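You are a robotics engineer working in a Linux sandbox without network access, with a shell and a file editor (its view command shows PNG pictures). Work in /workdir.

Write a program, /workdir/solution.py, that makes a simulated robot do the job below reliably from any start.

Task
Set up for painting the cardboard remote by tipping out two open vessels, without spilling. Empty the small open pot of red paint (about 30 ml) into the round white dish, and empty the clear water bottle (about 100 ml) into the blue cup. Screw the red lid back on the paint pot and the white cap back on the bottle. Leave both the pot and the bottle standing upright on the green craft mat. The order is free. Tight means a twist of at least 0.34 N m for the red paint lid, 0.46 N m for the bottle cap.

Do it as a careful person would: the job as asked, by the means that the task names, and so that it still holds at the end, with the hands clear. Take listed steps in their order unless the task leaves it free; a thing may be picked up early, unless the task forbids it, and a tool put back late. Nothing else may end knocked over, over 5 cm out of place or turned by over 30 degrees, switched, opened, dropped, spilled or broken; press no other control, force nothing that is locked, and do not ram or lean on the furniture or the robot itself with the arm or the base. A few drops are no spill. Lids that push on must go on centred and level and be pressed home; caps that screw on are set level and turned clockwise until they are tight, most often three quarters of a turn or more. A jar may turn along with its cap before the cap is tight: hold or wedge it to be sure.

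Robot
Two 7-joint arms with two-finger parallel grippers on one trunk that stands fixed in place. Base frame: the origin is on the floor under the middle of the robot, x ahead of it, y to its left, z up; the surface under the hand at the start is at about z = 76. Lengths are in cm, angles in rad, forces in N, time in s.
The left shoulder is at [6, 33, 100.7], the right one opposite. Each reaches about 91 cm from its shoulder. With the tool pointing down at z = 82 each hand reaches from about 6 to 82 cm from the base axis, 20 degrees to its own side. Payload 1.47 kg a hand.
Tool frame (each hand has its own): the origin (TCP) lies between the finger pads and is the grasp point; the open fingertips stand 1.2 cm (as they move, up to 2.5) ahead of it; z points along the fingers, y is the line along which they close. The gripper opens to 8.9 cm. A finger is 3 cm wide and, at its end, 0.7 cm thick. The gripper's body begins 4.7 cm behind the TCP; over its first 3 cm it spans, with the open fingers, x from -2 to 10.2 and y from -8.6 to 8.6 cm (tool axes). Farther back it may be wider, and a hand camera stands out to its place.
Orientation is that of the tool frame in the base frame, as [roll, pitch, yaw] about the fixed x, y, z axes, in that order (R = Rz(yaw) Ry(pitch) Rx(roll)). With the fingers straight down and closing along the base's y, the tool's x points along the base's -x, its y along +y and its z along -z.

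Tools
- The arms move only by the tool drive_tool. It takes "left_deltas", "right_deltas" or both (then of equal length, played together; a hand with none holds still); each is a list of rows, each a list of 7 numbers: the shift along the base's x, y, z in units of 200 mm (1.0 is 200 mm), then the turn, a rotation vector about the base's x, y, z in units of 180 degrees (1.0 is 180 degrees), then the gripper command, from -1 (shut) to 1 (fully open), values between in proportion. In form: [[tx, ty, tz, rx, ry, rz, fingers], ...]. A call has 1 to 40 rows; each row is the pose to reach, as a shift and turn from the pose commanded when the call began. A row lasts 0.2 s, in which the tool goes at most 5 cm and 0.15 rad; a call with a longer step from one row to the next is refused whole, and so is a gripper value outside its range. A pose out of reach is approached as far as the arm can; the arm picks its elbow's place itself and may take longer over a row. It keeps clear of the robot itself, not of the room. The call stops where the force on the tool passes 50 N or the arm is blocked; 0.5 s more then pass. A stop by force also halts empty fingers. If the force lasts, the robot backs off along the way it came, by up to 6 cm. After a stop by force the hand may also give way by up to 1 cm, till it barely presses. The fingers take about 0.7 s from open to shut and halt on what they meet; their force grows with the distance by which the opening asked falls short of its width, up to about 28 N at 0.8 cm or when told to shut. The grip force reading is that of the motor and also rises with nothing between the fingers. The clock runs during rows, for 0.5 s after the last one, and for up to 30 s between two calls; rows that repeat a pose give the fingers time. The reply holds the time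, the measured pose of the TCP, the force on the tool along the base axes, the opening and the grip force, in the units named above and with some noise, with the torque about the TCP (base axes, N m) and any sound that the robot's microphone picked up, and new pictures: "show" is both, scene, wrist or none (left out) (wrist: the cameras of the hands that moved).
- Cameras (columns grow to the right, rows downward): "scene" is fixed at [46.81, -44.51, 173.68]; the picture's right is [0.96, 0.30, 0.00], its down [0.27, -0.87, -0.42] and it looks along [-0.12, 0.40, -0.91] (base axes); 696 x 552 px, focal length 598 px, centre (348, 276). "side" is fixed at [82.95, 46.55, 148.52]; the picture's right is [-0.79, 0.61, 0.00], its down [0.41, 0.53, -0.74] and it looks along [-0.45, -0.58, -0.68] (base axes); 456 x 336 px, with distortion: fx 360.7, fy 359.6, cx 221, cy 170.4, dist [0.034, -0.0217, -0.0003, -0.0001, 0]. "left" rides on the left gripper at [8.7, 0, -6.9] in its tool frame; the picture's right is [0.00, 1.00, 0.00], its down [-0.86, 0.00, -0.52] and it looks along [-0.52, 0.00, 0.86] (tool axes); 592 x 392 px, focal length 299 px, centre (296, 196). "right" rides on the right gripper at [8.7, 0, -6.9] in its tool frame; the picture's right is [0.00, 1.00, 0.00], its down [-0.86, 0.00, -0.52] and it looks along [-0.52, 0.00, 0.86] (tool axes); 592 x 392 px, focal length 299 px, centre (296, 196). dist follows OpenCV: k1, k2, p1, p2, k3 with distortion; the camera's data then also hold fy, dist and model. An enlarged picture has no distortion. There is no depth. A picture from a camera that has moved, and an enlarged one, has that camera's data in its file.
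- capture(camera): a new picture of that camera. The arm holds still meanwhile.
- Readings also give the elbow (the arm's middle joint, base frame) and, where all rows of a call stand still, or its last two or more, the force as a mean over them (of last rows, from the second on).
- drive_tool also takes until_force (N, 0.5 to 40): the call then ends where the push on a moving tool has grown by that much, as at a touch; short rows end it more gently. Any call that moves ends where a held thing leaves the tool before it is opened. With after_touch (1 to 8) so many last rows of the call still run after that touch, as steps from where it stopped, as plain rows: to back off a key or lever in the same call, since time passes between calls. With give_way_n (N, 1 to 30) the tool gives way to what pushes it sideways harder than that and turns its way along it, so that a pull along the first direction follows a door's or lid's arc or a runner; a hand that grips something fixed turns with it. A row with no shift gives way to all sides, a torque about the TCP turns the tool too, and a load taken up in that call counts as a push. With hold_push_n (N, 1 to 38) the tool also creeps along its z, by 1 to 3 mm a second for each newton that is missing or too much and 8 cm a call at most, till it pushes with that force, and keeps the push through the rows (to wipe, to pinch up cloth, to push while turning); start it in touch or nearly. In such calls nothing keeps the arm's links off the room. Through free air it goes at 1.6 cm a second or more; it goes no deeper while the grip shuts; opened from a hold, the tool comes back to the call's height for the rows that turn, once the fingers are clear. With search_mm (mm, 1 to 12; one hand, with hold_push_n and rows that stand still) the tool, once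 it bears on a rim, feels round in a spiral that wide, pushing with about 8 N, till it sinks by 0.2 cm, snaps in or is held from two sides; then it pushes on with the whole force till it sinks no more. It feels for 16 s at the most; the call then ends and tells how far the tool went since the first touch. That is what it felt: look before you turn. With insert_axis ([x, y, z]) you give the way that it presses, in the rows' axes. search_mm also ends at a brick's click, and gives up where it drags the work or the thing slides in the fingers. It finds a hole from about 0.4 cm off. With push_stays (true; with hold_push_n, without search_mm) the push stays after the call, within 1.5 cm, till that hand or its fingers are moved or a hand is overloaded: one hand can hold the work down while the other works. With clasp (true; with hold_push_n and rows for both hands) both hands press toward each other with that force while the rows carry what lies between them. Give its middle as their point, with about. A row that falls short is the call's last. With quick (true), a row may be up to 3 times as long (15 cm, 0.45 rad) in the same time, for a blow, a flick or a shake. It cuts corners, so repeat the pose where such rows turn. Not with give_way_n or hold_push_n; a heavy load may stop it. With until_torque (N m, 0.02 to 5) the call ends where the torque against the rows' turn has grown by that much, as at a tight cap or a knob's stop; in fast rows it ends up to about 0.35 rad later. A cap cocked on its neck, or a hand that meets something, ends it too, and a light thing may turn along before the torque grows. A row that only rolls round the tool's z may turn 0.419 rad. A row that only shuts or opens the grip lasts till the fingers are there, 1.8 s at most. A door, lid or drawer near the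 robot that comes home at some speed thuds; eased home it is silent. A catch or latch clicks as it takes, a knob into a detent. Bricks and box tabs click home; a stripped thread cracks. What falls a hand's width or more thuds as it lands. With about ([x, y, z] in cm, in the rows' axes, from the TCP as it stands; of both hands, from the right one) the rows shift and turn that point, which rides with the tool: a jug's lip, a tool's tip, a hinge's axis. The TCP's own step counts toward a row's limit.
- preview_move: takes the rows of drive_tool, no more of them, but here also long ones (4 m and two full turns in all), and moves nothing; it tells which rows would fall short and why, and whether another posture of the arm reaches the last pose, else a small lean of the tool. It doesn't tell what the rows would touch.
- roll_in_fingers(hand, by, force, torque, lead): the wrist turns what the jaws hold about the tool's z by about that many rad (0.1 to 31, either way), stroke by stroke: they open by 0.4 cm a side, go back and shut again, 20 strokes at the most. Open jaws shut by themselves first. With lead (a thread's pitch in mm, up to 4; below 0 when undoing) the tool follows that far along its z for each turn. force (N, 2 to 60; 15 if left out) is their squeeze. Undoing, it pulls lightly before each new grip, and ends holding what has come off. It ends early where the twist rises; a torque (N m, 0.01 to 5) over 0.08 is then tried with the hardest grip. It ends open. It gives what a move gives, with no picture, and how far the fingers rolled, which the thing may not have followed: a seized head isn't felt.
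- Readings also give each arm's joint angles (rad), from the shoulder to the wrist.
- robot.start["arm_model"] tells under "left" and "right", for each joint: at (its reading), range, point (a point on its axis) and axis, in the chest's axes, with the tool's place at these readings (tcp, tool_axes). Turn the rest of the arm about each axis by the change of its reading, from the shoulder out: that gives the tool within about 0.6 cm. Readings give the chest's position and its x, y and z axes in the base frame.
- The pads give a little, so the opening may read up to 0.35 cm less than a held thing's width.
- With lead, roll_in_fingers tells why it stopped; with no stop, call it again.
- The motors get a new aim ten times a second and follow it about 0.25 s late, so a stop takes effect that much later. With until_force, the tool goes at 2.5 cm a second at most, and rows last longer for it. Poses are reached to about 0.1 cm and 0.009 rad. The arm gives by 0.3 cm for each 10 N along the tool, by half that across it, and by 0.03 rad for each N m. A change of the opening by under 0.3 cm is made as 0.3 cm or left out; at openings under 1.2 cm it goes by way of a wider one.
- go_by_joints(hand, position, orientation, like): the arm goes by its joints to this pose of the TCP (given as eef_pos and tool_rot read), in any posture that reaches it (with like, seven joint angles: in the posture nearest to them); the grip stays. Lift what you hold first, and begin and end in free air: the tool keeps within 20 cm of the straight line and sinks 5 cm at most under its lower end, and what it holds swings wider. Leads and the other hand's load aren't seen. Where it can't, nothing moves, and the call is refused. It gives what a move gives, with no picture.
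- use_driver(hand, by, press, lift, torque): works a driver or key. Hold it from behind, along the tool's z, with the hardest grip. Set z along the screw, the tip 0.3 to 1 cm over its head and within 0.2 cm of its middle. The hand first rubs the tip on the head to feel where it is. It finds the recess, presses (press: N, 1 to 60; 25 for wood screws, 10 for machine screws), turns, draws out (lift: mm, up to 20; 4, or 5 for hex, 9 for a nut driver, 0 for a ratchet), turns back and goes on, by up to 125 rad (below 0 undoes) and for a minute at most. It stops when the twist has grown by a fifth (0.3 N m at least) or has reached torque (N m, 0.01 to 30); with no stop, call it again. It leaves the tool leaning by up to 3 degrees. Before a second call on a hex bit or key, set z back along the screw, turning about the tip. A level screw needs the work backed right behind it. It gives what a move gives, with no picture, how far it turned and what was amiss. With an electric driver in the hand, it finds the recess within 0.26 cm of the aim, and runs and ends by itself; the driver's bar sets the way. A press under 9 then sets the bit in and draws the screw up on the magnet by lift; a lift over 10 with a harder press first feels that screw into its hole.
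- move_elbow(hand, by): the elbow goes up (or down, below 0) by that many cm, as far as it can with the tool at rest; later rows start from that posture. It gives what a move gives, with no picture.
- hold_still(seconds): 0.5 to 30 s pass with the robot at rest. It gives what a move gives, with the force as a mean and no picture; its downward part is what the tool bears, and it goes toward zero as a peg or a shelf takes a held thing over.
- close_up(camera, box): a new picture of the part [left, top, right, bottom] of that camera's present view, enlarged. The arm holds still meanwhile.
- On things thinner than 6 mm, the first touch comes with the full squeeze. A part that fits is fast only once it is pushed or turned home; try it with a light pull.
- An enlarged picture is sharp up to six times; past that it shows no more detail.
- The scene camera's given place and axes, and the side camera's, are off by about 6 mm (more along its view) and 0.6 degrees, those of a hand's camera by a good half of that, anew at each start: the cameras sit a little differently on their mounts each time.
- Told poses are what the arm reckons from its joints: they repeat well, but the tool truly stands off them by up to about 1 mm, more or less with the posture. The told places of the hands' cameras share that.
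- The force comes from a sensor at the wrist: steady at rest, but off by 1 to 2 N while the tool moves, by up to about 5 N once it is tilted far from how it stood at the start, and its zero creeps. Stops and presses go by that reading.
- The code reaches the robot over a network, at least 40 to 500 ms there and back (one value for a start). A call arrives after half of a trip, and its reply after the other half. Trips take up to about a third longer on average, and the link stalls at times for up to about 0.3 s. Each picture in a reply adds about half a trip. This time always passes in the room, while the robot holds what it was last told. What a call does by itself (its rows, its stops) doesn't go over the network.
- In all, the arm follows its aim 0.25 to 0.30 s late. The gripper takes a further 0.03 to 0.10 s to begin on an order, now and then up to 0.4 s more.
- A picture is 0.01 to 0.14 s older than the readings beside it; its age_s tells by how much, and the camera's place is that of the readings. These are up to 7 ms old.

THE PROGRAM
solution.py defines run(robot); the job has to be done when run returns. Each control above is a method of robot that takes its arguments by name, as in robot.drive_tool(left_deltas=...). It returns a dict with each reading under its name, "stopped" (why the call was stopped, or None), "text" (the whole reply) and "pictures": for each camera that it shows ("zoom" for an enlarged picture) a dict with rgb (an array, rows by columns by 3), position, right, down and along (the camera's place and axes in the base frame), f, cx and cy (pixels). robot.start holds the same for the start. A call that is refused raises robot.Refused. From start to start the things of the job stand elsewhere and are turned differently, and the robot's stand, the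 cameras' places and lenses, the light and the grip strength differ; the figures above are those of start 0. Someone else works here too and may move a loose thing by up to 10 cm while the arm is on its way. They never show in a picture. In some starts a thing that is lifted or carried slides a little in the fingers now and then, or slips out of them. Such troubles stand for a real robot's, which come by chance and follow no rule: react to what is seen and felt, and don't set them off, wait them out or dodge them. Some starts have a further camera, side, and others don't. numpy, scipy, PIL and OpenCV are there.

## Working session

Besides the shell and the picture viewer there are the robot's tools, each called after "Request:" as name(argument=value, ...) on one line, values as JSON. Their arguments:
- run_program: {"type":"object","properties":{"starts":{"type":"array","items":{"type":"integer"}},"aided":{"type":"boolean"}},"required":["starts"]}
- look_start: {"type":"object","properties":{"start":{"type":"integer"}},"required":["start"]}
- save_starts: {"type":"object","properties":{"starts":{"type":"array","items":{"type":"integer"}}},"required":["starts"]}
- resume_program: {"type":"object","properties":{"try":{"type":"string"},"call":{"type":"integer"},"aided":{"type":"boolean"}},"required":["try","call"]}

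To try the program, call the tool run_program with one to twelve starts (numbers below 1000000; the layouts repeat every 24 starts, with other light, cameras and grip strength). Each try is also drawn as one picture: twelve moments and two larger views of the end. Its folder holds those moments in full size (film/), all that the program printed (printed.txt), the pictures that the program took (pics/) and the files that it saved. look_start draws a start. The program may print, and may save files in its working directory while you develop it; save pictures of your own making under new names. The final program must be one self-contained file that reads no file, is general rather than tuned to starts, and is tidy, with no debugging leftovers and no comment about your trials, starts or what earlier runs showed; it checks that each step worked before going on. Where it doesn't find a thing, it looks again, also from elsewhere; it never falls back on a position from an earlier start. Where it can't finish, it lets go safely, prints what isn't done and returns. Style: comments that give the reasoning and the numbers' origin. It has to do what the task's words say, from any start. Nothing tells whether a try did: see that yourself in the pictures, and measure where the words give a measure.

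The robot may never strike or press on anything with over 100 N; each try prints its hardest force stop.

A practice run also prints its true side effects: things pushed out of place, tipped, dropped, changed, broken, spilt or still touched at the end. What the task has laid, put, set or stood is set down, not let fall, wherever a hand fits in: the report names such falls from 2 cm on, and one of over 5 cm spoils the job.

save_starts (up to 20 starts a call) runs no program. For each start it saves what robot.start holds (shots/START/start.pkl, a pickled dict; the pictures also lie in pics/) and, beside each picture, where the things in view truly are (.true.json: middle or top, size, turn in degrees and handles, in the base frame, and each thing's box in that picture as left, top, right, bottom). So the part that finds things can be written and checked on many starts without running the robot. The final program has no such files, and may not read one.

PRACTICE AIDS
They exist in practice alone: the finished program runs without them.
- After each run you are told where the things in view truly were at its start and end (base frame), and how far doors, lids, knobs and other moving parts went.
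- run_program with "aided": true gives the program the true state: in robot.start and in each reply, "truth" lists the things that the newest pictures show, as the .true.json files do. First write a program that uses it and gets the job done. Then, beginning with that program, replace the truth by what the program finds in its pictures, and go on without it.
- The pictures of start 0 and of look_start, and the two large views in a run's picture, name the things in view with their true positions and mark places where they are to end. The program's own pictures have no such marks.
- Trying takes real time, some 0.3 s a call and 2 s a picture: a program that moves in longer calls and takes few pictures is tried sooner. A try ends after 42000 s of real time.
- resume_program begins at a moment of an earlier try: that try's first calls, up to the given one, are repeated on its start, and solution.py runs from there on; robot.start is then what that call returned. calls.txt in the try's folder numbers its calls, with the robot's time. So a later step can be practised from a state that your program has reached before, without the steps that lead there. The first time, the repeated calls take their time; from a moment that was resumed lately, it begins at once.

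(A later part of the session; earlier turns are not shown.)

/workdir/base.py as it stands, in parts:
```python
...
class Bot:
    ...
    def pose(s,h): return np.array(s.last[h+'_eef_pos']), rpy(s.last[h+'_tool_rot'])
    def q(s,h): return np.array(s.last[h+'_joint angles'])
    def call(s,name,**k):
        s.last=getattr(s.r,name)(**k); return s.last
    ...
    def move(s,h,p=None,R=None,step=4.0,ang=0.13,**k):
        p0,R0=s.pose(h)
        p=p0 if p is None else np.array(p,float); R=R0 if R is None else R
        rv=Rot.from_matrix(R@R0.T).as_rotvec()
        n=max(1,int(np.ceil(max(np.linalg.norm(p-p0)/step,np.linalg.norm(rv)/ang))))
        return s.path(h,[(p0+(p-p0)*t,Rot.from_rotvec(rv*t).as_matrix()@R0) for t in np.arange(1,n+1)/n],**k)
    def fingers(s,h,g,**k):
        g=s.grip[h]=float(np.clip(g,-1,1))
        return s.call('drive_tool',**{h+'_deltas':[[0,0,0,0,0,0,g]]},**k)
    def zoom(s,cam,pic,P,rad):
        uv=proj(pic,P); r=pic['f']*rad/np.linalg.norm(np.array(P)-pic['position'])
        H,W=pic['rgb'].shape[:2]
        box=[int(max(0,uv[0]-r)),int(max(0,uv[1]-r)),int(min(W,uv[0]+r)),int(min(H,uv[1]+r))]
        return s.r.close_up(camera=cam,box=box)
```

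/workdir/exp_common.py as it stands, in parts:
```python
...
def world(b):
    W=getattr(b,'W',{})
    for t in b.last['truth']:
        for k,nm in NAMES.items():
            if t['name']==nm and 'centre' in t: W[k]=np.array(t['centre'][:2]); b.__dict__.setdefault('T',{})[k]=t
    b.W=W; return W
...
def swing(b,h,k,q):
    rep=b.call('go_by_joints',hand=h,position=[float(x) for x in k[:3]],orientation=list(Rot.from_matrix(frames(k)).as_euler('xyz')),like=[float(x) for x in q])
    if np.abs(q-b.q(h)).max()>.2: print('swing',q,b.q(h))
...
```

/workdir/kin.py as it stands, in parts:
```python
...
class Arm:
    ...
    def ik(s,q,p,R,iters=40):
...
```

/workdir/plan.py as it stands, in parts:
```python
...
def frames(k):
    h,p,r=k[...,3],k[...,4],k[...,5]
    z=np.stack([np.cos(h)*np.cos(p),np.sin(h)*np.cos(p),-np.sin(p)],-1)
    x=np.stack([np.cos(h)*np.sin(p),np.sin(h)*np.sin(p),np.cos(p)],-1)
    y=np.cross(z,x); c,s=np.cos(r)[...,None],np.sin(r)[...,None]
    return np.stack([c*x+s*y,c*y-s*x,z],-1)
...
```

```bash
cd /workdir && cat base.py kin.py plan.py exp_common.py
```

```text
import numpy as np, cv2, pickle, time
from scipy.spatial.transform import Rotation as Rot
def rpy(r): return Rot.from_euler('xyz', r).as_matrix()
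def frame(heading, pitch, roll=0.0):
    z=np.array([np.cos(heading)*np.cos(pitch), np.sin(heading)*np.cos(pitch), -np.sin(pitch)])
    x=np.array([np.cos(heading)*np.sin(pitch), np.sin(heading)*np.sin(pitch), np.cos(pitch)])
    R=np.column_stack([x,np.cross(z,x),z])
    return R@Rot.from_rotvec([0,0,roll]).as_matrix()
def proj(pic,P):
    d=np.asarray(P,float)-pic['position']
    z=d@pic['along']
    return np.stack([pic['cx']+pic['f']*(d@pic['right'])/z, pic['cy']+pic['f']*(d@pic['down'])/z],-1)
class Bot:
    def __init__(s,robot):
        s.r=robot; s.last=robot.start; s.grip={'left':1.0,'right':1.0}
    def pose(s,h): return np.array(s.last[h+'_eef_pos']), rpy(s.last[h+'_tool_rot'])
    def q(s,h): return np.array(s.last[h+'_joint angles'])
    def call(s,name,**k):
        s.last=getattr(s.r,name)(**k); return s.last
    def path(s,h,poses,**k):
        for i in range(0,len(poses),40):
            p0,R0=s.pose(h)
            rows=[list((np.array(p)-p0)/20)+list(Rot.from_matrix(R@R0.T).as_rotvec()/np.pi)+[s.grip[h]] for p,R in poses[i:i+40]]
            rep=s.call('drive_tool',**{h+'_deltas':[[float(v) for v in r] for r in rows]},**k)
            if rep['stopped']: break
        return rep
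    def move(s,h,p=None,R=None,step=4.0,ang=0.13,**k):
        p0,R0=s.pose(h)
        p=p0 if p is None else np.array(p,float); R=R0 if R is None else R
        rv=Rot.from_matrix(R@R0.T).as_rotvec()
        n=max(1,int(np.ceil(max(np.linalg.norm(p-p0)/step,np.linalg.norm(rv)/ang))))
        return s.path(h,[(p0+(p-p0)*t,Rot.from_rotvec(rv*t).as_matrix()@R0) for t in np.arange(1,n+1)/n],**k)
    def fingers(s,h,g,**k):
        g=s.grip[h]=float(np.clip(g,-1,1))
        return s.call('drive_tool',**{h+'_deltas':[[0,0,0,0,0,0,g]]},**k)
    def zoom(s,cam,pic,P,rad):
        uv=proj(pic,P); r=pic['f']*rad/np.linalg.norm(np.array(P)-pic['position'])
        H,W=pic['rgb'].shape[:2]
        box=[int(max(0,uv[0]-r)),int(max(0,uv[1]-r)),int(min(W,uv[0]+r)),int(min(H,uv[1]+r))]
        return s.r.close_up(camera=cam,box=box)
from base import *
def skew_rot(axis, ang):
    K=np.array([[0,-axis[2],axis[1]],[axis[2],0,-axis[0]],[-axis[1],axis[0],0]])
    return np.eye(3)+np.sin(ang)[:,None,None]*K+(1-np.cos(ang))[:,None,None]*(K@K)
def unit(v): v=np.asarray(v,float); return v/np.linalg.norm(v,axis=-1,keepdims=True)
def hand_balls(gap):
    g=gap/2; tip=1.2+1.3*np.sqrt(max(0,1-gap/8.9))
    B=[]
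    for s in (-1,1):
        for x in (-1,1):
            B+=[(x,s*(g+.35),tip-.5,.6),(x,s*(g+.6),tip-2,.7),(x*.6,s*(g+.9),tip-4,1.1)]
        B+=[(0,s*(5.3+.25*gap),-5.8,1.3),(0,s*3.3,-6.9,2.3),(0,s*2.3,-10.5,3.2),(0,s*1.5,-14,4.0)]
        B+=[(-5.6,s*.8,-7.9,1.3),(-5.6,s*.8,-9.8,1.3)]
    B+=[(0,0,-6.9,2.3),(8.7,0,-6.9,2.0),(5.5,0,-9,1.0),(0,0,-17.5,4.0),(0,-4.7,-16.7,1.3),(0,4.7,-16.7,1.3),(0,0,-21,4.3),(0,0,-25,4.8)]
    return np.array(B)
class Arm:
    def __init__(s,start,h):
        m=start['arm_model'][h]; C=np.array(start['chest axes']).T; c=np.array(start['chest position'])
        s.at=np.array(m['at']); s.lo,s.hi=np.array(m['range']).T
        s.pt=np.array(m['point'])@C.T+c; s.ax=unit(np.array(m['axis'])@C.T)
        s.tcp=C@m['tcp']+c; s.R=Rot.from_matrix(C@np.array(m['tool_axes']).T).as_matrix()
        S,U,E,W=s.pt[0],s.pt[2],s.pt[3],s.pt[4]
        back=s.ax[4]*np.sign(s.ax[4]@(E-W)); sg=1 if h=='left' else -1; side=s.ax[5]*sg; es=s.ax[3]*sg
        s.balls=[(1,S+(U-S)*.3,7),(2,S+(U-S)*.65,6),(2,U,6),(2,E,6.5),(3,E+es*6,6),(3,W+back*33+es*3,6),(3,W+back*27,5.2),(4,W+back*21,5),
                 (4,W+back*15+side*3,4.5),(4,W+back*10+side*6.5,3.8),(4,W+back*5+side*8,3.8),(4,W+side*7.2,5.0),(4,W+side*3.5,4.8),(5,W,5.2)]
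    def fk(s,q):
        q=np.atleast_2d(q); n=len(q)
        R=np.broadcast_to(np.eye(3),(n,3,3)); t=np.zeros((n,3)); links=[];axes=[];pts=[]
        for i in range(7):
            axes.append(R@s.ax[i]); pts.append(R@s.pt[i]+t)
            R=R@skew_rot(s.ax[i],q[:,i]-s.at[i]); t=pts[-1]-R@s.pt[i]
            links.append((R,t))
        p=R@s.tcp+t; axes=np.stack(axes,1); pts=np.stack(pts,1)
        J=np.concatenate([np.cross(axes,p[:,None]-pts),axes],2).transpose(0,2,1)
        return p,R@s.R,J,links
    def spheres(s,q,gap):
        p,R,_,L=s.fk(q); H=hand_balls(gap)
        c=np.concatenate([np.stack([L[i][0]@x+L[i][1] for i,x,_ in s.balls],1),p[:,None]+H[:,:3]@R.transpose(0,2,1)],1)
        return c,np.concatenate([[r for *_,r in s.balls],H[:,3]])

    def ik(s,q,p,R,iters=40):
        q=np.array(np.atleast_2d(q),float)
        for _ in range(iters):
            pp,RR,J,_=s.fk(q)
            e=np.concatenate([(p-pp)/20,Rot.from_matrix(R@RR.transpose(0,2,1)).as_rotvec()],1)
            J[:,:3]/=20
            dq=(J.transpose(0,2,1)@np.linalg.solve(J@J.transpose(0,2,1)+1e-3*np.eye(6),e[...,None]))[...,0]
            dq*=np.minimum(1,0.4/(np.abs(dq).max(1,keepdims=True)+1e-9))
            q=np.clip(q+dq,s.lo,s.hi)
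        return q,np.linalg.norm(e,axis=1)
from kin import *
TABLE=76.0
UP=np.array([0,0,1.])
def frames(k):
    h,p,r=k[...,3],k[...,4],k[...,5]
    z=np.stack([np.cos(h)*np.cos(p),np.sin(h)*np.cos(p),-np.sin(p)],-1)
    x=np.stack([np.cos(h)*np.sin(p),np.sin(h)*np.sin(p),np.cos(p)],-1)
    y=np.cross(z,x); c,s=np.cos(r)[...,None],np.sin(r)[...,None]
    return np.stack([c*x+s*y,c*y-s*x,z],-1)
def between(a,b,n):
    a,b=np.broadcast_arrays(np.atleast_2d(a),np.atleast_2d(b))
    return a[:,None]+(b-a)[:,None]*(np.arange(1,n+1)/n)[:,None]
def follow(arm,q,keys,iters=2):
    q=np.broadcast_to(q,(len(keys),7)); R=frames(keys); out=[]; bad=np.zeros(len(keys)); 
    for t in range(keys.shape[1]):
        q,e=arm.ik(q,keys[:,t,:3],R[:,t],iters+1); out.append(q); bad=np.maximum(bad,e)
    return np.stack(out,1),bad
SIZE={'pot':(2.6,5.4),'lid':(2.4,1.2),'dish':(4.25,3.0),'bottle':(3.2,16.8),'cap':(1.9,1.6),'cup':(4.0,8.5)}
NAMES={'pot':'red paint pot','lid':'red paint lid','dish':'mixing dish','bottle':'water bottle','cap':'bottle cap','cup':'brush water cup','mat':'green craft mat'}
VESSEL={'bottle':dict(mouth=1.5,gap=6.4,grip=8.0,ahead=0.6,pitch=np.radians(8),tilt=np.radians(125),low=0,beta=np.radians(76),
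                      balls=[(2.3,3.9),(5.5,3.3),(8,3.3),(10,3.3),(12.5,2.5),(15.7,1.9)],top=16.8),
        'pot':dict(mouth=1.9,gap=5.2,grip=2.6,ahead=0.3,pitch=np.radians(37),tilt=np.radians(125),low=0,beta=np.radians(40),
                   balls=[(1.8,3.1),(3.9,2.6)],top=5.4)}
def room(arm,qs,gap,things,load=None,other=None):
    """clearance per path"""
    n,T,_=qs.shape; c,r=arm.spheres(qs.reshape(-1,7),gap); na=len(arm.balls)
    big=(r>3.5)
    d=(c[...,2]-r-TABLE-np.where(big,2.5,-1.0)).min(1)
    if load is not None:
        p,R,_,_=arm.fk(qs.reshape(-1,7))
        c=np.concatenate([c,p[:,None]+load[:,:3]@R.transpose(0,2,1)],1); r=np.concatenate([r,load[:,3]])
    for (x,y,rad,top) in things:
        h=np.hypot(c[...,0]-x,c[...,1]-y)-rad; v=c[...,2]-top
        d=np.minimum(d,(np.hypot(np.maximum(h,0),np.maximum(v,0))-r).min(1))
    cc,rr=c[:,7:],r[7:]
    for (x,y,rad,top) in ((6,33,7,107),(6,-33,7,107),(-2,0,4,200)):
        h=np.hypot(cc[...,0]-x,cc[...,1]-y)-rad; v=cc[...,2]-top
        d=np.minimum(d,(np.hypot(np.maximum(h,0),np.maximum(v,0))-rr).min(1)-1)
    for i in (0,1):
        d=np.minimum(d,(np.linalg.norm(c[:,9:]-c[:,i:i+1],axis=2)-r[9:]-r[i]).min(1)-1)
    return d.reshape(n,T).min(1)
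def ease(arm,qs):
    lim=np.minimum(qs-arm.lo,arm.hi-qs).min((1,2))
    J=arm.fk(qs.reshape(-1,7))[2]; J[:,:3]/=20
    sv=np.sqrt(np.abs(np.linalg.eigvalsh(J@J.transpose(0,2,1))[:,0])).reshape(qs.shape[:2]).min(1)
    return lim,sv
def rate(arm,qs,bad,gap,things,load=None,want=3.0):
    d=room(arm,qs,gap,things,load); lim,sv=ease(arm,qs)
    return np.minimum.reduce([np.minimum(d/want,1),np.minimum(lim/0.3,1),np.minimum(sv/0.2,1),1-bad/0.02])
def held(v):
    p=v['pitch']; a=np.array([np.cos(p),0,-np.sin(p)])
    foot=np.array([0,0,v['ahead']])-a*v['grip']
    return foot,a
def load_balls(v,foot,a): return np.array([list(foot+a*h)+[r] for h,r in v['balls']])
def stand_keys(xy,z,heading,pitch,foot):
    k=np.zeros((len(heading),6)); k[:,3]=heading; k[:,4]=pitch
    k[:,:3]=np.concatenate([np.broadcast_to(xy,(len(k),2)),np.full((len(k),1),z)],1)-frames(k)@foot
    return k
def pour_keys(v,foot,a,heading,side,low,target,things,T=19):
    p0=np.arcsin(-a[2]); n=len(heading); u=np.linspace(0.002,1,T)
    th=v['tilt']*u; be=v['beta']; f=np.array([np.sin(p0),0,np.cos(p0)])
    up=np.cos(th)[:,None]*a-np.sin(th)[:,None]*(np.cos(be)*f+np.sin(be)*np.array([0,1,0]))
    k=np.zeros((n,T,6)); k[...,3]=heading[:,None]; k[...,4]=np.arcsin(-up[:,2]); k[...,5]=side[:,None]*np.arctan2(-up[:,1],up[:,0])
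    R=frames(k); ax=R@a; tilt=np.arccos(np.clip(ax[...,2],-1,1)); out=unit(ax[...,:2]+1e-9)
    out[:,0]=out[:,1]
    lip=R@(foot+a*v['top'])+v['mouth']*np.concatenate([out*np.cos(tilt)[...,None],-np.sin(tilt)[...,None]],-1)
    back=np.interp(tilt,np.radians([80,120]),[1.6,0.6] if v['gap']>6 else [0.6,0.0])
    k[...,:2]=np.array(target[:2])-out*back[...,None]-lip[...,:2]
    B=np.vstack([hand_balls(v['gap']),load_balls(v,foot,a)]); c=np.einsum('ntij,bj->ntbi',R,B[:,:3]); c[...,:2]+=k[:,:,None,:2]
    need=TABLE+np.where(B[:,3]>3.95,4.6,1.3)+B[:,3]-c[...,2]
    for t in [target]+things:
        m=B[:,3]+(1.0 if t is target else 2.2)
        h=np.maximum(np.hypot(c[...,0]-t[0],c[...,1]-t[1])-t[2],0)
        need=np.maximum(need,np.where(h<m,t[3]+np.sqrt(np.maximum(m*m-h*h,0))-c[...,2],0))
    z=np.maximum(need.max(-1),target[3]+1.5-lip[...,2])
    for t in range(1,T): z[:,t]=np.maximum(z[:,t],z[:,t-1]-1.2)
    for t in range(T-2,-1,-1): z[:,t]=np.maximum(z[:,t],z[:,t+1]-1.2)
    k[...,2]=z
    fall=np.where(tilt>np.radians(60),z+lip[...,2]-target[3],0).max(1)
    return k,tilt,fall
def cyl(name,xy): return (xy[0],xy[1],SIZE[name][0],TABLE+SIZE[name][1])
def carry_keys(a,b,z,n=10):
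    a,b=np.broadcast_arrays(np.atleast_2d(a),np.atleast_2d(b)); a1=a.copy(); b1=b.copy()
    a1[:,2]=np.maximum(a[:,2],z); b1[:,2]=np.maximum(b[:,2],z)
    return np.concatenate([between(a,a1,3),between(a1,b1,n),between(b1,b,3)],1)
np.set_printoptions(precision=2,suppress=True,linewidth=220)
def world(b):
    W=getattr(b,'W',{})
    for t in b.last['truth']:
        for k,nm in NAMES.items():
            if t['name']==nm and 'centre' in t: W[k]=np.array(t['centre'][:2]); b.__dict__.setdefault('T',{})[k]=t
    b.W=W; return W
def run_keys(b,h,keys,step=4,ang=0.13,**kw):
    poses=[]; p0,R0=b.pose(h)
    for k in np.atleast_2d(keys):
        p,R=k[:3],frames(k); rv=Rot.from_matrix(R@R0.T).as_rotvec()
        n=max(1,int(np.ceil(max(np.linalg.norm(p-p0)/step,np.linalg.norm(rv)/ang))))
        poses+=[(p0+(p-p0)*t,Rot.from_rotvec(rv*t).as_matrix()@R0) for t in np.arange(1,n+1)/n]; p0,R0=p,R
    return b.path(h,poses,**kw)
def swing(b,h,k,q):
    rep=b.call('go_by_joints',hand=h,position=[float(x) for x in k[:3]],orientation=list(Rot.from_matrix(frames(k)).as_euler('xyz')),like=[float(x) for x in q])
    if np.abs(q-b.q(h)).max()>.2: print('swing',q,b.q(h))
def pour_job(b,A,name,hand,spot,pics=True):
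    W=world(b); arm=A[hand]; v=VESSEL[name]; rec={'bottle':'cup','pot':'dish'}[name]; sg=1 if hand=='right' else -1
    things=[cyl(k,W[k]) for k in SIZE if k!=name]; foot,a=held(v)
    heads=sg*np.radians(np.arange(-40,200,10)); 
    g=stand_keys(W[name],TABLE,heads,v['pitch'],foot)
    pre=g.copy(); pre[:,:3]-=frames(g)[:,:,2]*9; hov=pre.copy(); hov[:,2]=112
    seeds=np.array([[j1,0,j3,1.8,j5,1.2,-1] for j1 in (-.6,.4) for j3 in (0,-.8) for j5 in (-2,0,1,2)])
    K=np.repeat(np.arange(len(g)),len(seeds)); q,e=arm.ik(np.tile(seeds,(len(g),1)),hov[K,:3],frames(hov[K]))
    qs,bad=follow(arm,q,np.concatenate([between(hov[K],pre[K],5),between(pre[K],g[K],4)],1))
    s=rate(arm,qs,np.maximum(bad,e),8.9,things,want=2)
    top=np.argsort(-s)[:60]; top=top[s[top]>0.3]
    H,S,Lo=[x.ravel() for x in np.meshgrid(sg*np.radians(np.arange(-20,170,15)),[-1,1],[v['low']])]
    oth=[cyl(k,W[k]) for k in SIZE if k not in(name,rec)]
    pk,tilt,fall=pour_keys(v,foot,a,H,S,Lo,cyl(rec,W[rec]),oth)
    I,J=[x.ravel() for x in np.meshgrid(top,np.arange(len(H)))]
    carry=carry_keys(g[K[I]],pk[J,0],TABLE+11+v['grip'])
    q2,bad=follow(arm,qs[I,-1],np.concatenate([carry[:,1:],pk[J]],1))
    s2=rate(arm,q2,bad,v['gap'],oth,load_balls(v,foot,a),want=2)
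    tot=np.minimum(s[I],s2)-0.03*fall[J]-0.03*np.abs(heads[K[I]]-H[J])-0.02*np.abs(q[I]-b.q(hand)).sum(1); x=np.argmax(tot); i,j=I[x],J[x]
    print(name,'head',np.degrees(heads[K[i]]),np.degrees(H[j]),S[j],s[i],s2[x])
    swing(b,hand,hov[K[i]],q[i])
    run_keys(b,hand,pre[K[i]]); 
    run_keys(b,hand,g[K[i]],step=1.5)
    def weigh(tag,t=1):
        r=b.call('hold_still',seconds=t); world(b); 0 and print(tag,'t',r['t'],'F',r[hand+'_contact_force'],'T',r[hand+'_torque'],'gap',r[hand+'_finger_gap'],r[hand+'_grasp_force'],b.T[name]['centre'],b.T[name]['tilt'])
    weigh('open'); b.fingers(hand,-1); weigh('shut')
    run_keys(b,hand,carry[x,:3],step=1.5); weigh('lifted')
    run_keys(b,hand,carry[x,3:],step=2,ang=0.08); weigh('there')
    t0=np.searchsorted(tilt[j],np.radians(72 if name=='bottle' else 50))
    run_keys(b,hand,pk[j,1:t0],step=1.5,ang=0.08); run_keys(b,hand,pk[j,t0:],step=1,ang=0.016 if name=='bottle' else 0.03); weigh('end',3); b.r.capture(camera=hand); b.r.capture(camera='scene')
    run_keys(b,hand,pk[j,::-1],step=2,ang=0.1); weigh('back')
    hs=sg*np.radians(np.arange(0,130,10)); pl=stand_keys(spot,TABLE+.3+.3,hs,v['pitch'],foot)
    c=carry_keys(pk[j,0],pl,TABLE+11+v['grip']); q3,bad=follow(arm,b.q(hand),c)
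    s3=rate(arm,q3,bad,v['gap'],oth+[cyl(rec,W[rec])],None,want=2); m=np.argmax(s3); print('place',np.degrees(hs[m]),s3[m])
    run_keys(b,hand,c[m],step=3)
    k=pl[m].copy(); k[2]-=1; r=run_keys(b,hand,k,step=.2,until_force=4); weigh('down')
    b.fingers(hand,1); k=pl[m].copy(); k[:3]-=frames(k)[:,2]*9; k2=k.copy(); k2[2]=112
    run_keys(b,hand,[k,k2],step=2.5); weigh('free')

class Spy:
    def __init__(s,r):
        s.r=r; s.start=r.start; s.Refused=r.Refused; s.prev={}; s.n=0; s.note(r.start,'start')
    def note(s,rep,name):
        for t in rep['truth']:
            k=[k for k in NAMES if NAMES[k]==t['name'] and 'centre' in t]
            if not k: continue
            k=k[0]; c=np.array(t['centre']); st=('world',c,t['tilt'])
            for h in ('left','right'):
                p,R=np.array(rep[h+'_eef_pos']),rpy(rep[h+'_tool_rot'])
                if rep[h+'_grasp_force']>10 and np.linalg.norm(c-p)<4: st=(h,R.T@(c-p),t['tilt'])
            o=s.prev.get(k)
            if o is None or o[0]!=st[0] or np.linalg.norm(o[1]-st[1])>.25:
                if o is not None: print('  #%d t%.0f'%(s.n,rep['t']),k,o[0],o[1],'->',st[0],st[1],'tilt',st[2],'| L',np.round(rep['left_eef_pos']),'R',np.round(rep['right_eef_pos']))
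                s.prev[k]=st
    def __getattr__(s,name):
        def f(**k):
            rep=getattr(s.r,name)(**k); s.n+=1
            if 'left_eef_pos' in rep: s.note(rep,name)
            if rep['stopped'] and 'as was asked' not in rep['stopped']: print('  #%d STOP'%s.n,rep['stopped'])
            for l in rep['text'].splitlines():
                if 'sound' in l or 'hear' in l: print('  #%d'%s.n,l)
            return rep
        return f
```

```bash
cd /workdir && cat e5.py; ls runs/013_start10 runs/013_start10/pics runs/013_start10/film; sed -n 1,40p runs/013_start10/calls.txt | cut -c1-250; cat runs/013_start10/printed.txt | head
```

```text
def fetch(b,A,h,name,gap,z):
    sg=1 if h=='left' else -1
    k=np.array([40,sg*30,112,np.pi,np.pi/2,0]); q,e=A[h].ik([0.2,0,0,1.7,0,1.5,-2.7],k[:3],frames(k)); swing(b,h,k,q[0])
    b.call('capture',camera='scene') if 0 else None
    b.move(h,None,show='both'); W=world(b); b.fingers(h,(gap+1.8)/8.89*2-1)
    b.move(h,list(W[name])+[104]); b.move(h,list(W[name])+[90],show='wrist'); W=world(b); b.move(h,list(W[name])+[90]); b.move(h,list(W[name])+[z],step=2); b.fingers(h,-1)
    p=b.pose(h)[0]
    for d in ([0,0,3],[0,0,10],[0,0,22],[-5,0,22],[0,-sg*8,22],[0,0,22],[0,0,3],[0,0,0.05]): b.move(h,p+d,step=2)
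    b.fingers(h,(gap+1.8)/8.89*2-1); b.move(h,p+[0,0,34]); b.fingers(h,1); b.move(h,[38,sg*38,114],show='scene')
def run(robot):
    robot=Spy(robot)
    b=Bot(robot); A={h:Arm(robot.start,h) for h in ('left','right')}; W=world(b)
    b.move('left',[38,36,114]); b.move('right',[45,-25,114],show='both'); world(b); b.move('right',[40,-30,114]); world(b)
    if 'mat' not in W: W['mat']=W['lid']+[32,-15]
    fetch(b,A,'right','cap',3.8,78.6); fetch(b,A,'left','lid',4.7,78.5)
    pour_job(b,A,'bottle','right',W['mat']+[-5,-9])
    b.move('right',[40,-35,114])
    pour_job(b,A,'pot','left',W['mat']+[-5,9])
runs/013_start10:
calls.txt
film
film.png
log.txt
pics
printed.txt
solution.py

runs/013_start10/film:
00_0s.png
01_13s.png
02_31s.png
03_41s.png
04_58s.png
05_75s.png
06_95s.png
07_113s.png
08_136s.png
09_154s.png
10_184s.png
11_210s.png

runs/013_start10/pics:
000_left.json
000_left.png
000_right.json
000_right.png
000_scene.json
000_scene.png
000_side.json
000_side.png
002_right.json
002_right.png
002_scene.json
002_scene.png
005_right.json
005_right.png
005_scene.json
005_scene.png
008_right.json
008_right.png
027_scene.json
027_scene.png
029_left.json
029_left.png
029_scene.json
029_scene.png
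032_left.json
032_left.png
051_scene.json
051_scene.png
072_right.json
072_right.png
073_scene.json
073_scene.png
104_left.json
104_left.png
105_scene.json
105_scene.png
1 1.6 s drive_tool
2 3.1 s drive_tool
3 4.2 s drive_tool
4 5.8 s go_by_joints
5 6.6 s drive_tool
6 8.1 s drive_tool
7 10.5 s drive_tool
8 12.7 s drive_tool
9 13.6 s drive_tool
10 15.5 s drive_tool
11 17.2 s drive_tool
12 18.3 s drive_tool
13 19.7 s drive_tool
14 21.8 s drive_tool
15 23.0 s drive_tool
16 25.4 s drive_tool
17 27.7 s drive_tool
18 30.0 s drive_tool
19 31.2 s drive_tool
20 32.4 s drive_tool
21 34.9 s drive_tool
22 35.9 s drive_tool
23 37.9 s drive_tool
24 39.7 s go_by_joints
25 40.6 s drive_tool
26 41.9 s drive_tool
27 43.5 s drive_tool
28 44.9 s drive_tool
29 45.8 s drive_tool
30 47.6 s drive_tool
31 49.4 s drive_tool
32 50.5 s drive_tool
33 51.9 s drive_tool
34 54.0 s drive_tool
35 55.2 s drive_tool
36 56.8 s drive_tool
37 58.5 s drive_tool
38 61.1 s drive_tool
39 62.2 s drive_tool
40 63.2 s drive_tool
```

View /workdir/runs/013_start10/film.png

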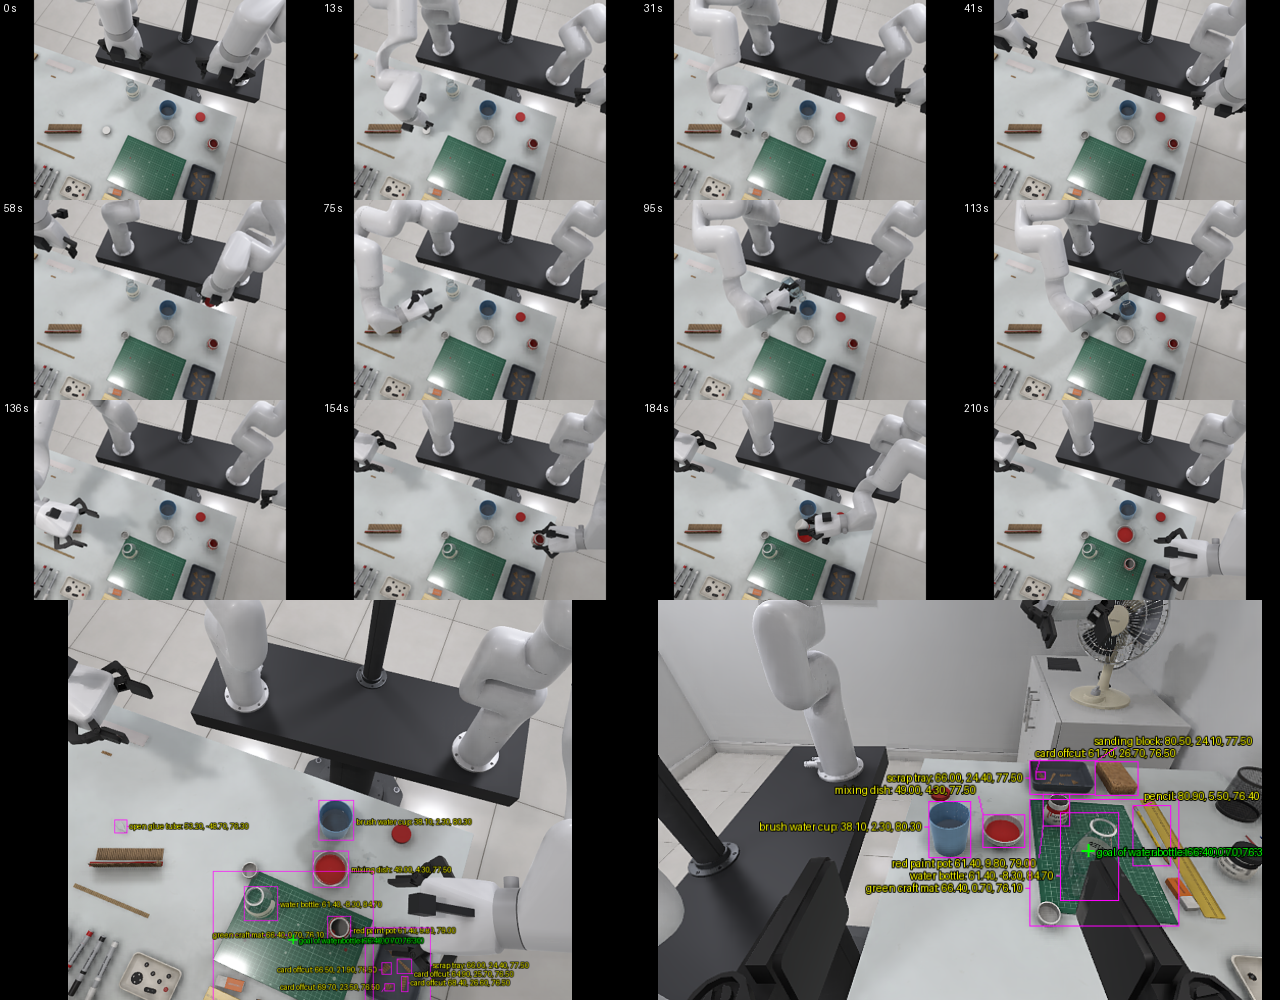

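View /workdir/runs/013_start10/pics/027_scene.png

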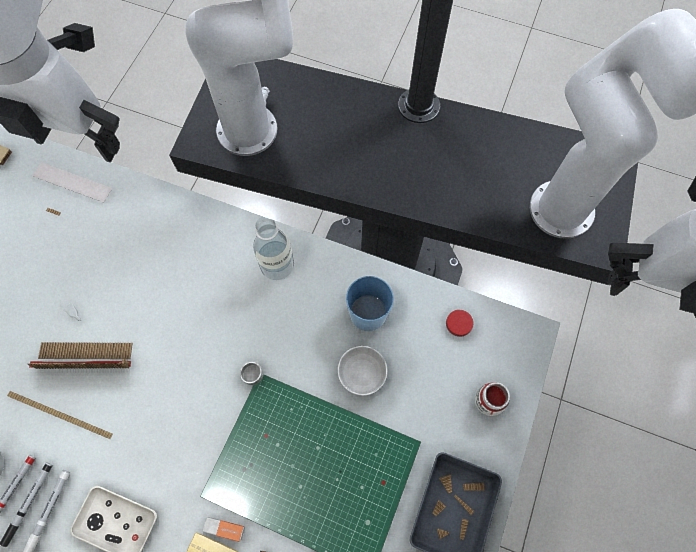

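```bash
cd /workdir
cat e3.py e4.py build.sh ortho.py; cat shots/0/pics/000_scene.true.json | head -c 1500
```

```text
def run(robot):
    b=Bot(robot); h='right'; b.grip[h]=-1
    def info(tag,r=None):
        r=b.last; world(b); T=b.T
        print(tag,'p',b.pose(h)[0],'q7 %.2f'%b.q(h)[6],'F',r[h+'_contact_force'],'T',r[h+'_torque'],'|',*[(T[k]['centre'],T[k]['yaw'],T[k]['tilt']) for k in ('bottle','cap') if k in T],(r['stopped'] or '')[:90])
    info('start'); p0=b.pose(h)[0]
    b.move(h,p0+[0,0,1.6]); b.call('hold_still',seconds=1); info('up')
    r=b.call('drive_tool',right_deltas=[[0,0,-.005*j,0,0,0,-1] for j in range(1,26)],until_force=3); info('down')
    b.call('drive_tool',right_deltas=[[0,0,0,0,0,0,-1]]*5,hold_push_n=10); info('push')
    for i in range(15):
        r=b.call('drive_tool',right_deltas=[[0,0,0,0,0,-.1*j/np.pi,-1] for j in range(1,5)],hold_push_n=10,until_torque=.5); info('turn%d'%i)
        if r['stopped']: break
def run(robot):
    b=Bot(robot); h='right'; b.grip[h]=-1; st=pickle.load(open('/workdir/shots/0/start.pkl','rb'))
    A={x:Arm(st,x) for x in ('left','right')}
    def info(tag,r=None):
        r=b.last; world(b); T=b.T
        print(tag,'p',b.pose(h)[0],'q7 %.2f'%b.q(h)[6],'F',r[h+'_contact_force'],'T',r[h+'_torque'],'L',r['left_contact_force'],r['left_torque'][2],r['left_finger_gap'],'|',*[(T[k]['centre'],T[k]['yaw'],T[k]['tilt']) for k in ('bottle','cap') if k in T],(r['stopped'] or '')[:90])
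    info('start'); W=dict(bottle=np.array([64.7,-6.1]),pot=[64.7,11.9],cup=[51.5,-6.5],dish=[35.5,-10.9],lid=[37.6,18.8])
    arm=A['left']; things=[cyl(k,W[k]) for k in W if k!='bottle']
    v=dict(VESSEL['bottle']); v['grip']=7.5; v['ahead']=1.0; foot,a=held(v)
    heads=np.radians(np.arange(-100,0,5)); g=stand_keys(W['bottle'],TABLE+.3,heads,v['pitch'],foot)
    pre=g.copy(); pre[:,:3]-=frames(g)[:,:,2]*9; hov=pre.copy(); hov[:,2]=100; hov[:,:2]-=frames(g)[:,:2,2]*4
    seeds=np.array([[j1,0,j3,1.8,j5,1.2,-1] for j1 in (-.6,.4) for j3 in (0,-.8) for j5 in (-2,0,1,2)])
    K=np.repeat(np.arange(len(g)),len(seeds)); q,e=arm.ik(np.tile(seeds,(len(g),1)),hov[K,:3],frames(hov[K]))
    qs,bad=follow(arm,q,np.concatenate([between(hov[K],pre[K],5),between(pre[K],g[K],4)],1))
    s=rate(arm,qs,np.maximum(bad,e),8.9,things,want=2); i=np.argmax(s); print(s.reshape(len(g),-1).max(1),np.degrees(heads[K[i]]),qs[i,-1])
    b.fingers(h,.2); b.path(h,[(b.pose(h)[0]+[0,0,.3],Rot.from_rotvec([0,0,.14*j]).as_matrix()@b.pose(h)[1]) for j in range(1,21)]); info('back')
    swing(b,'left',hov[K[i]],q[i]); run_keys(b,'left',pre[K[i]]); run_keys(b,'left',g[K[i]],step=1.5); info('at')
    b.fingers('left',-1,show='both'); info('held'); b.move(h,b.pose(h)[0]-[0,0,.2]); b.fingers(h,-1); info('shut')
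    for i in range(25):
        r=b.call('drive_tool',right_deltas=[[0,0,0,0,0,-.03*j/np.pi,-1] for j in range(1,3)]); info('turn%d'%i)
        if r['stopped'] or r[h+'_torque'][2]>1.3 or 'sound' in r['text']: break
    print(r['text'])
(cat base.py; tail -n +2 kin.py; tail -n +2 plan.py; cat exp_common.py; cat $1) > solution.py
from base import *
import json,glob
def truth(n):
    th={}
    for f in glob.glob(f'shots/{n}/pics/*.true.json'):
        for t in json.load(open(f))['things']:
            if 'centre' in t: th[t['name']]=t
    return th
if __name__=='__main__':
  ims=[]
  for n in range(24):
    st=pickle.load(open(f'shots/{n}/start.pkl','rb')); T=truth(n); L=T['red paint lid']
    L0=truth(0)['red paint lid']; a=np.radians(L['yaw']-L0['yaw'])
    X,Y=np.meshgrid(np.arange(-20,125,1/6),np.arange(70,-110,-1/6))
    d=np.stack([X-L0['centre'][0],Y-L0['centre'][1]],-1)@np.array([[np.cos(a),np.sin(a)],[-np.sin(a),np.cos(a)]])+L['centre'][:2]
    P=np.dstack([d,np.full(X.shape,76.)])
    for c in ('scene','side','right','left'):
        pic=st['pictures'][c]; uv=proj(pic,P).astype(np.float32); ok=((P-pic['position'])@pic['along']>0)&(uv[...,0]>0)&(uv[...,1]>0)&(uv[...,0]<pic['rgb'].shape[1]-1)&(uv[...,1]<pic['rgb'].shape[0]-1)
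        if c in('scene','side'):
            im=cv2.remap(pic['rgb'],uv[...,0],uv[...,1],1).astype(np.float16); im[~ok]=np.nan; ims.append(im)
  med=np.nan_to_num(np.nanmedian(np.array(ims),0)).astype(np.uint8)[:,:,::-1].copy()
  for x in range(-20,125,20): cv2.line(med,((x+20)*6,0),((x+20)*6,2000),(0,255,255),1); cv2.putText(med,str(x),((x+20)*6,15),0,.5,(0,0,255))
  for y in range(60,-110,-20): cv2.line(med,(0,(70-y)*6),(2000,(70-y)*6),(0,255,255),1); cv2.putText(med,str(y),(0,(70-y)*6),0,.5,(0,0,255))
  cv2.imwrite('tmp/a.png',med)
{"time_s": 0.0, "things": [{"name": "red paint pot", "centre": [53.4, 16.5, 78.7], "size": [5.2, 5.2, 5.4], "yaw": -116.0, "tilt": 0, "foot_top_z": [76.0, 81.4], "box": [467, 200, 498, 236]}, {"name": "mixing dish", "centre": [35.5, -10.9, 77.5], "size": [8.5, 8.3, 3.0], "yaw": -93.0, "tilt": 0, "foot_top_z": [76.0, 79.0], "box": [324, 300, 370, 347]}, {"name": "green craft mat", "top": [69.7, 2.9, 76.3], "size": [29.0, 21.0], "yaw": -92.0}, {"name": "water bottle", "centre": [35.8, -36.9, 84.4], "size": [6.4, 6.4, 16.8], "yaw": -85.0, "tilt": 0, "foot_top_z": [76.0, 92.8], "box": [269, 450, 317, 501]}, {"name": "brush water cup", "centre": [51.5, -6.5, 80.3], "size": [8.0, 7.8, 8.5], "yaw": -141.0, "tilt": 0, "foot_top_z": [76.0, 84.5], "box": [422, 291, 474, 351]}, {"name": "red paint lid", "centre": [37.6, 18.8, 76.6], "size": [4.8, 4.7, 1.2], "yaw": -92.0, "tilt": 0, "foot_top_z": [76.0, 77.2], "box": [391, 180, 415, 204]}, {"name": "bottle cap", "centre": [59.5, -21.8, 76.8], "size": [3.8, 3.8, 1.6], "yaw": -92.0, "tilt": 0, "foot_top_z": [76.0, 77.6], "box": [455, 419, 481, 444]}, {"name": "green craft mat", "centre": [69.7, 2.9, 76.1], "size": [30.0, 22.0, 0.3], "yaw": -93.0, "tilt": 0, "foot_top_z": [76.0, 76.3], "box": [471, 224, 632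, 415]}, {"name": "card offcut", "centre": [64.4, 24.5, 76.5], "size": [2.6, 2.0, 0.2], "yaw": 38.0, "tilt": 0, "foot_top_z": [76.4, 76.6], "box": [538, 201, 553, 209]}, {"name": "card offcut", "centre": [63.5, 28.6, 76.5], "size": [3.4, 
```

```bash
cd /workdir && python mont.py right 3 tmp/m.png 1 2 3 4 5 6 && cat mont.py grid.py
```

```text
import pickle,sys,numpy as np,cv2
cam=sys.argv[1]; ns=[int(x) for x in sys.argv[4:]]; cols=int(sys.argv[2]); out=sys.argv[3]
ims=[]
for n in ns:
    s=pickle.load(open(f'shots/{n}/start.pkl','rb'))
    im=s['pictures'][cam]['rgb'][:,:,::-1].copy()
    cv2.putText(im,str(n),(5,25),0,0.9,(0,255,255),2)
    ims.append(im)
while len(ims)%cols: ims.append(ims[0]*0)
cv2.imwrite(out,np.vstack([np.hstack(ims[i:i+cols]) for i in range(0,len(ims),cols)]))
import sys,cv2,numpy as np,os
out,cols,w=sys.argv[1],int(sys.argv[2]),int(sys.argv[3])
ims=[]
for f in sys.argv[4:]:
    im=cv2.imread(f); s=w/im.shape[1]
    im=cv2.resize(im,(w,int(im.shape[0]*s)),interpolation=cv2.INTER_AREA if s<1 else cv2.INTER_CUBIC)
    cv2.putText(im,os.path.basename(f)[:-4],(3,14),0,0.45,(0,255,255),1)
    ims.append(im)
H=max(i.shape[0] for i in ims)
ims=[np.pad(i,((0,H-i.shape[0]),(0,0),(0,0))) for i in ims]
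while len(ims)%cols: ims.append(ims[0]*0)
cv2.imwrite(out,np.vstack([np.hstack(ims[i:i+cols]) for i in range(0,len(ims),cols)]))
```

View /workdir/tmp/m.png

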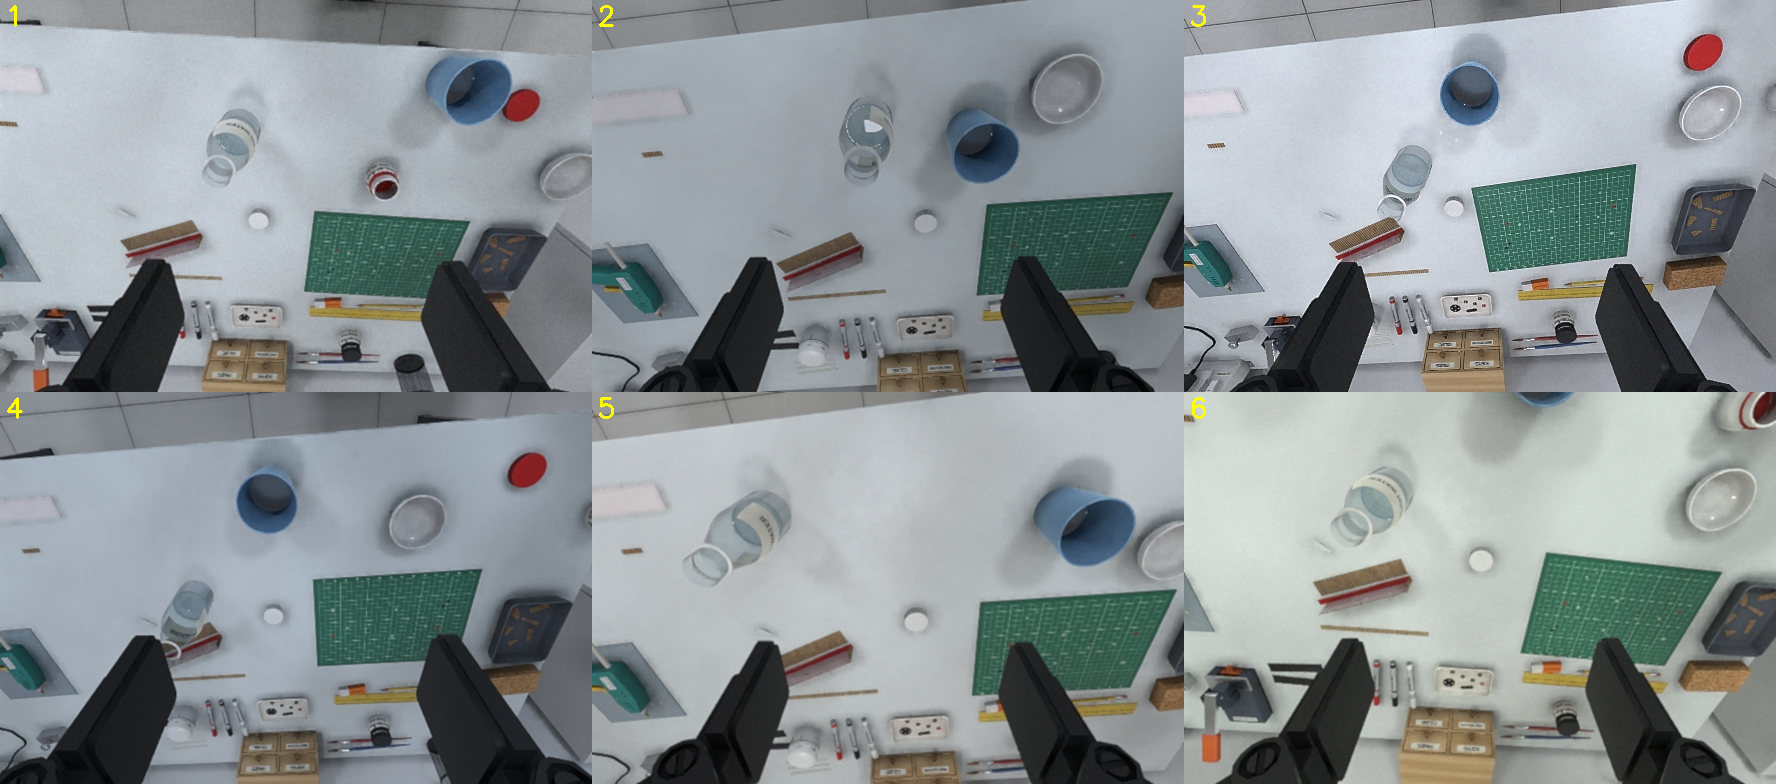

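```bash
cd /workdir && python -c "
import pickle,numpy as np
st=pickle.load(open('shots/0/start.pkl','rb'));print(np.array(st['arm_model']['left']['range']).T); print({k:v for k,v in st['pictures']['left'].items() if k!='rgb'}); print({k:v for k,v in st['pictures']['side'].items() if k!='rgb'})"
cat > e6.py <<'E'
def run(robot):
    b=Bot(robot); h='left'; st=pickle.load(open('/workdir/shots/0/start.pkl','rb'))
    A={x:Arm(st,x) for x in ('left','right')}
    def info(tag,r=None):
        r=b.last; world(b); T=b.T
        print(tag,'p',b.pose(h)[0],'q7 %.2f'%b.q(h)[6],'F',r[h+'_contact_force'],'T',r[h+'_torque'][2],'g',r[h+'_finger_gap'],'|',*[(T[k]['centre'],T[k]['yaw'],T[k]['tilt']) for k in ('pot','lid') if k in T],(r['stopped'] or '')[:50])
    def roll(a):
        p,R=b.pose(h); n=int(abs(a)/.4)+1
        b.call('drive_tool',**{h+'_deltas':[[0,0,0,0,0,-a*j/n/np.pi,b.grip[h]] for j in range(1,n+1)]})
    def shoot(P,rad):
        pic=b.r.capture(camera=h)['pictures'][h]; b.zoom(h,pic,P,rad)
    print(b.pose('left'),b.pose('right')[0])
    pot=np.array([64.7,11.9]); lid=np.array([37.6,18.8])
    k=np.array([45,25,110,np.pi,np.pi/2,0]); q,e=A[h].ik([0.2,0,0,1.7,0,1.5,-2.7],k[:3],frames(k)); swing(b,h,k,q[0])
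    b.move(h,None,show='both'); W=world(b); pot=W['pot']; print(pot)
    b.move(h,[*pot,100]); b.move(h,[*pot,87]); shoot([*pot,81.7],4); roll(np.pi); shoot([*pot,81.7],4); roll(-np.pi)
    b.move(h,[*pot,100]); b.move(h,[*lid,100]); b.move(h,[*lid,83]); shoot([*lid,77.2],4); roll(np.pi); shoot([*lid,77.2],4); roll(-np.pi)
    b.fingers(h,6.3/8.89*2-1); b.move(h,[*lid,78.5],step=1); b.fingers(h,-1); shoot([*lid,77.2],4); info('grasp')
    b.move(h,[*lid,92],step=2); b.move(h,[*pot,92],step=3); b.move(h,[*pot,85],step=2,show='both'); shoot([*pot,83],5); info('above')
    r=b.call('drive_tool',left_deltas=[[0,0,-.005*j,0,0,0,-1] for j in range(1,26)],until_force=3,show='both'); info('down'); shoot([*pot,81.7],5)
    b.call('drive_tool',left_deltas=[[0,0,0,0,0,0,-1]]*5,hold_push_n=10); info('push')
    for i in range(13):
        r=b.call('drive_tool',left_deltas=[[0,0,0,0,0,-.1*j/np.pi,-1] for j in range(1,5)],hold_push_n=10,until_torque=.3); info('turn%d'%i)
        if r['stopped']: break
    shoot([*pot,81.7],5)
E
sh build.sh e6.py
```

```text
[[-3.05433 -2.02458 -3.05433 -0.05236 -3.05433 -1.65806 -3.05433]
 [ 3.05433  2.05949  3.05433  3.15905  3.05433  3.10669  3.05433]]
{'position': array([ 30.34,   4.82, 112.52]), 'right': array([-8.0e-04,  1.0e+00,  2.3e-03]), 'down': array([ 8.566e-01, -6.000e-04,  5.159e-01]), 'along': array([ 0.5159,  0.0024, -0.8566]), 'f': 299.0, 'cx': 296.0, 'cy': 196.0, 'age_s': 0.037}
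{'position': array([ 82.95,  46.55, 148.52]), 'right': array([-0.7896,  0.6137,  0.    ]), 'down': array([ 0.4145,  0.5334, -0.7374]), 'along': array([-0.4525, -0.5822, -0.6755]), 'f': 360.7, 'cx': 221.0, 'cy': 170.4, 'fy': 359.6, 'dist': array([ 0.034 , -0.0217, -0.0003, -0.0001,  0.    ]), 'model': 'radial', 'age_s': 0.041}
```

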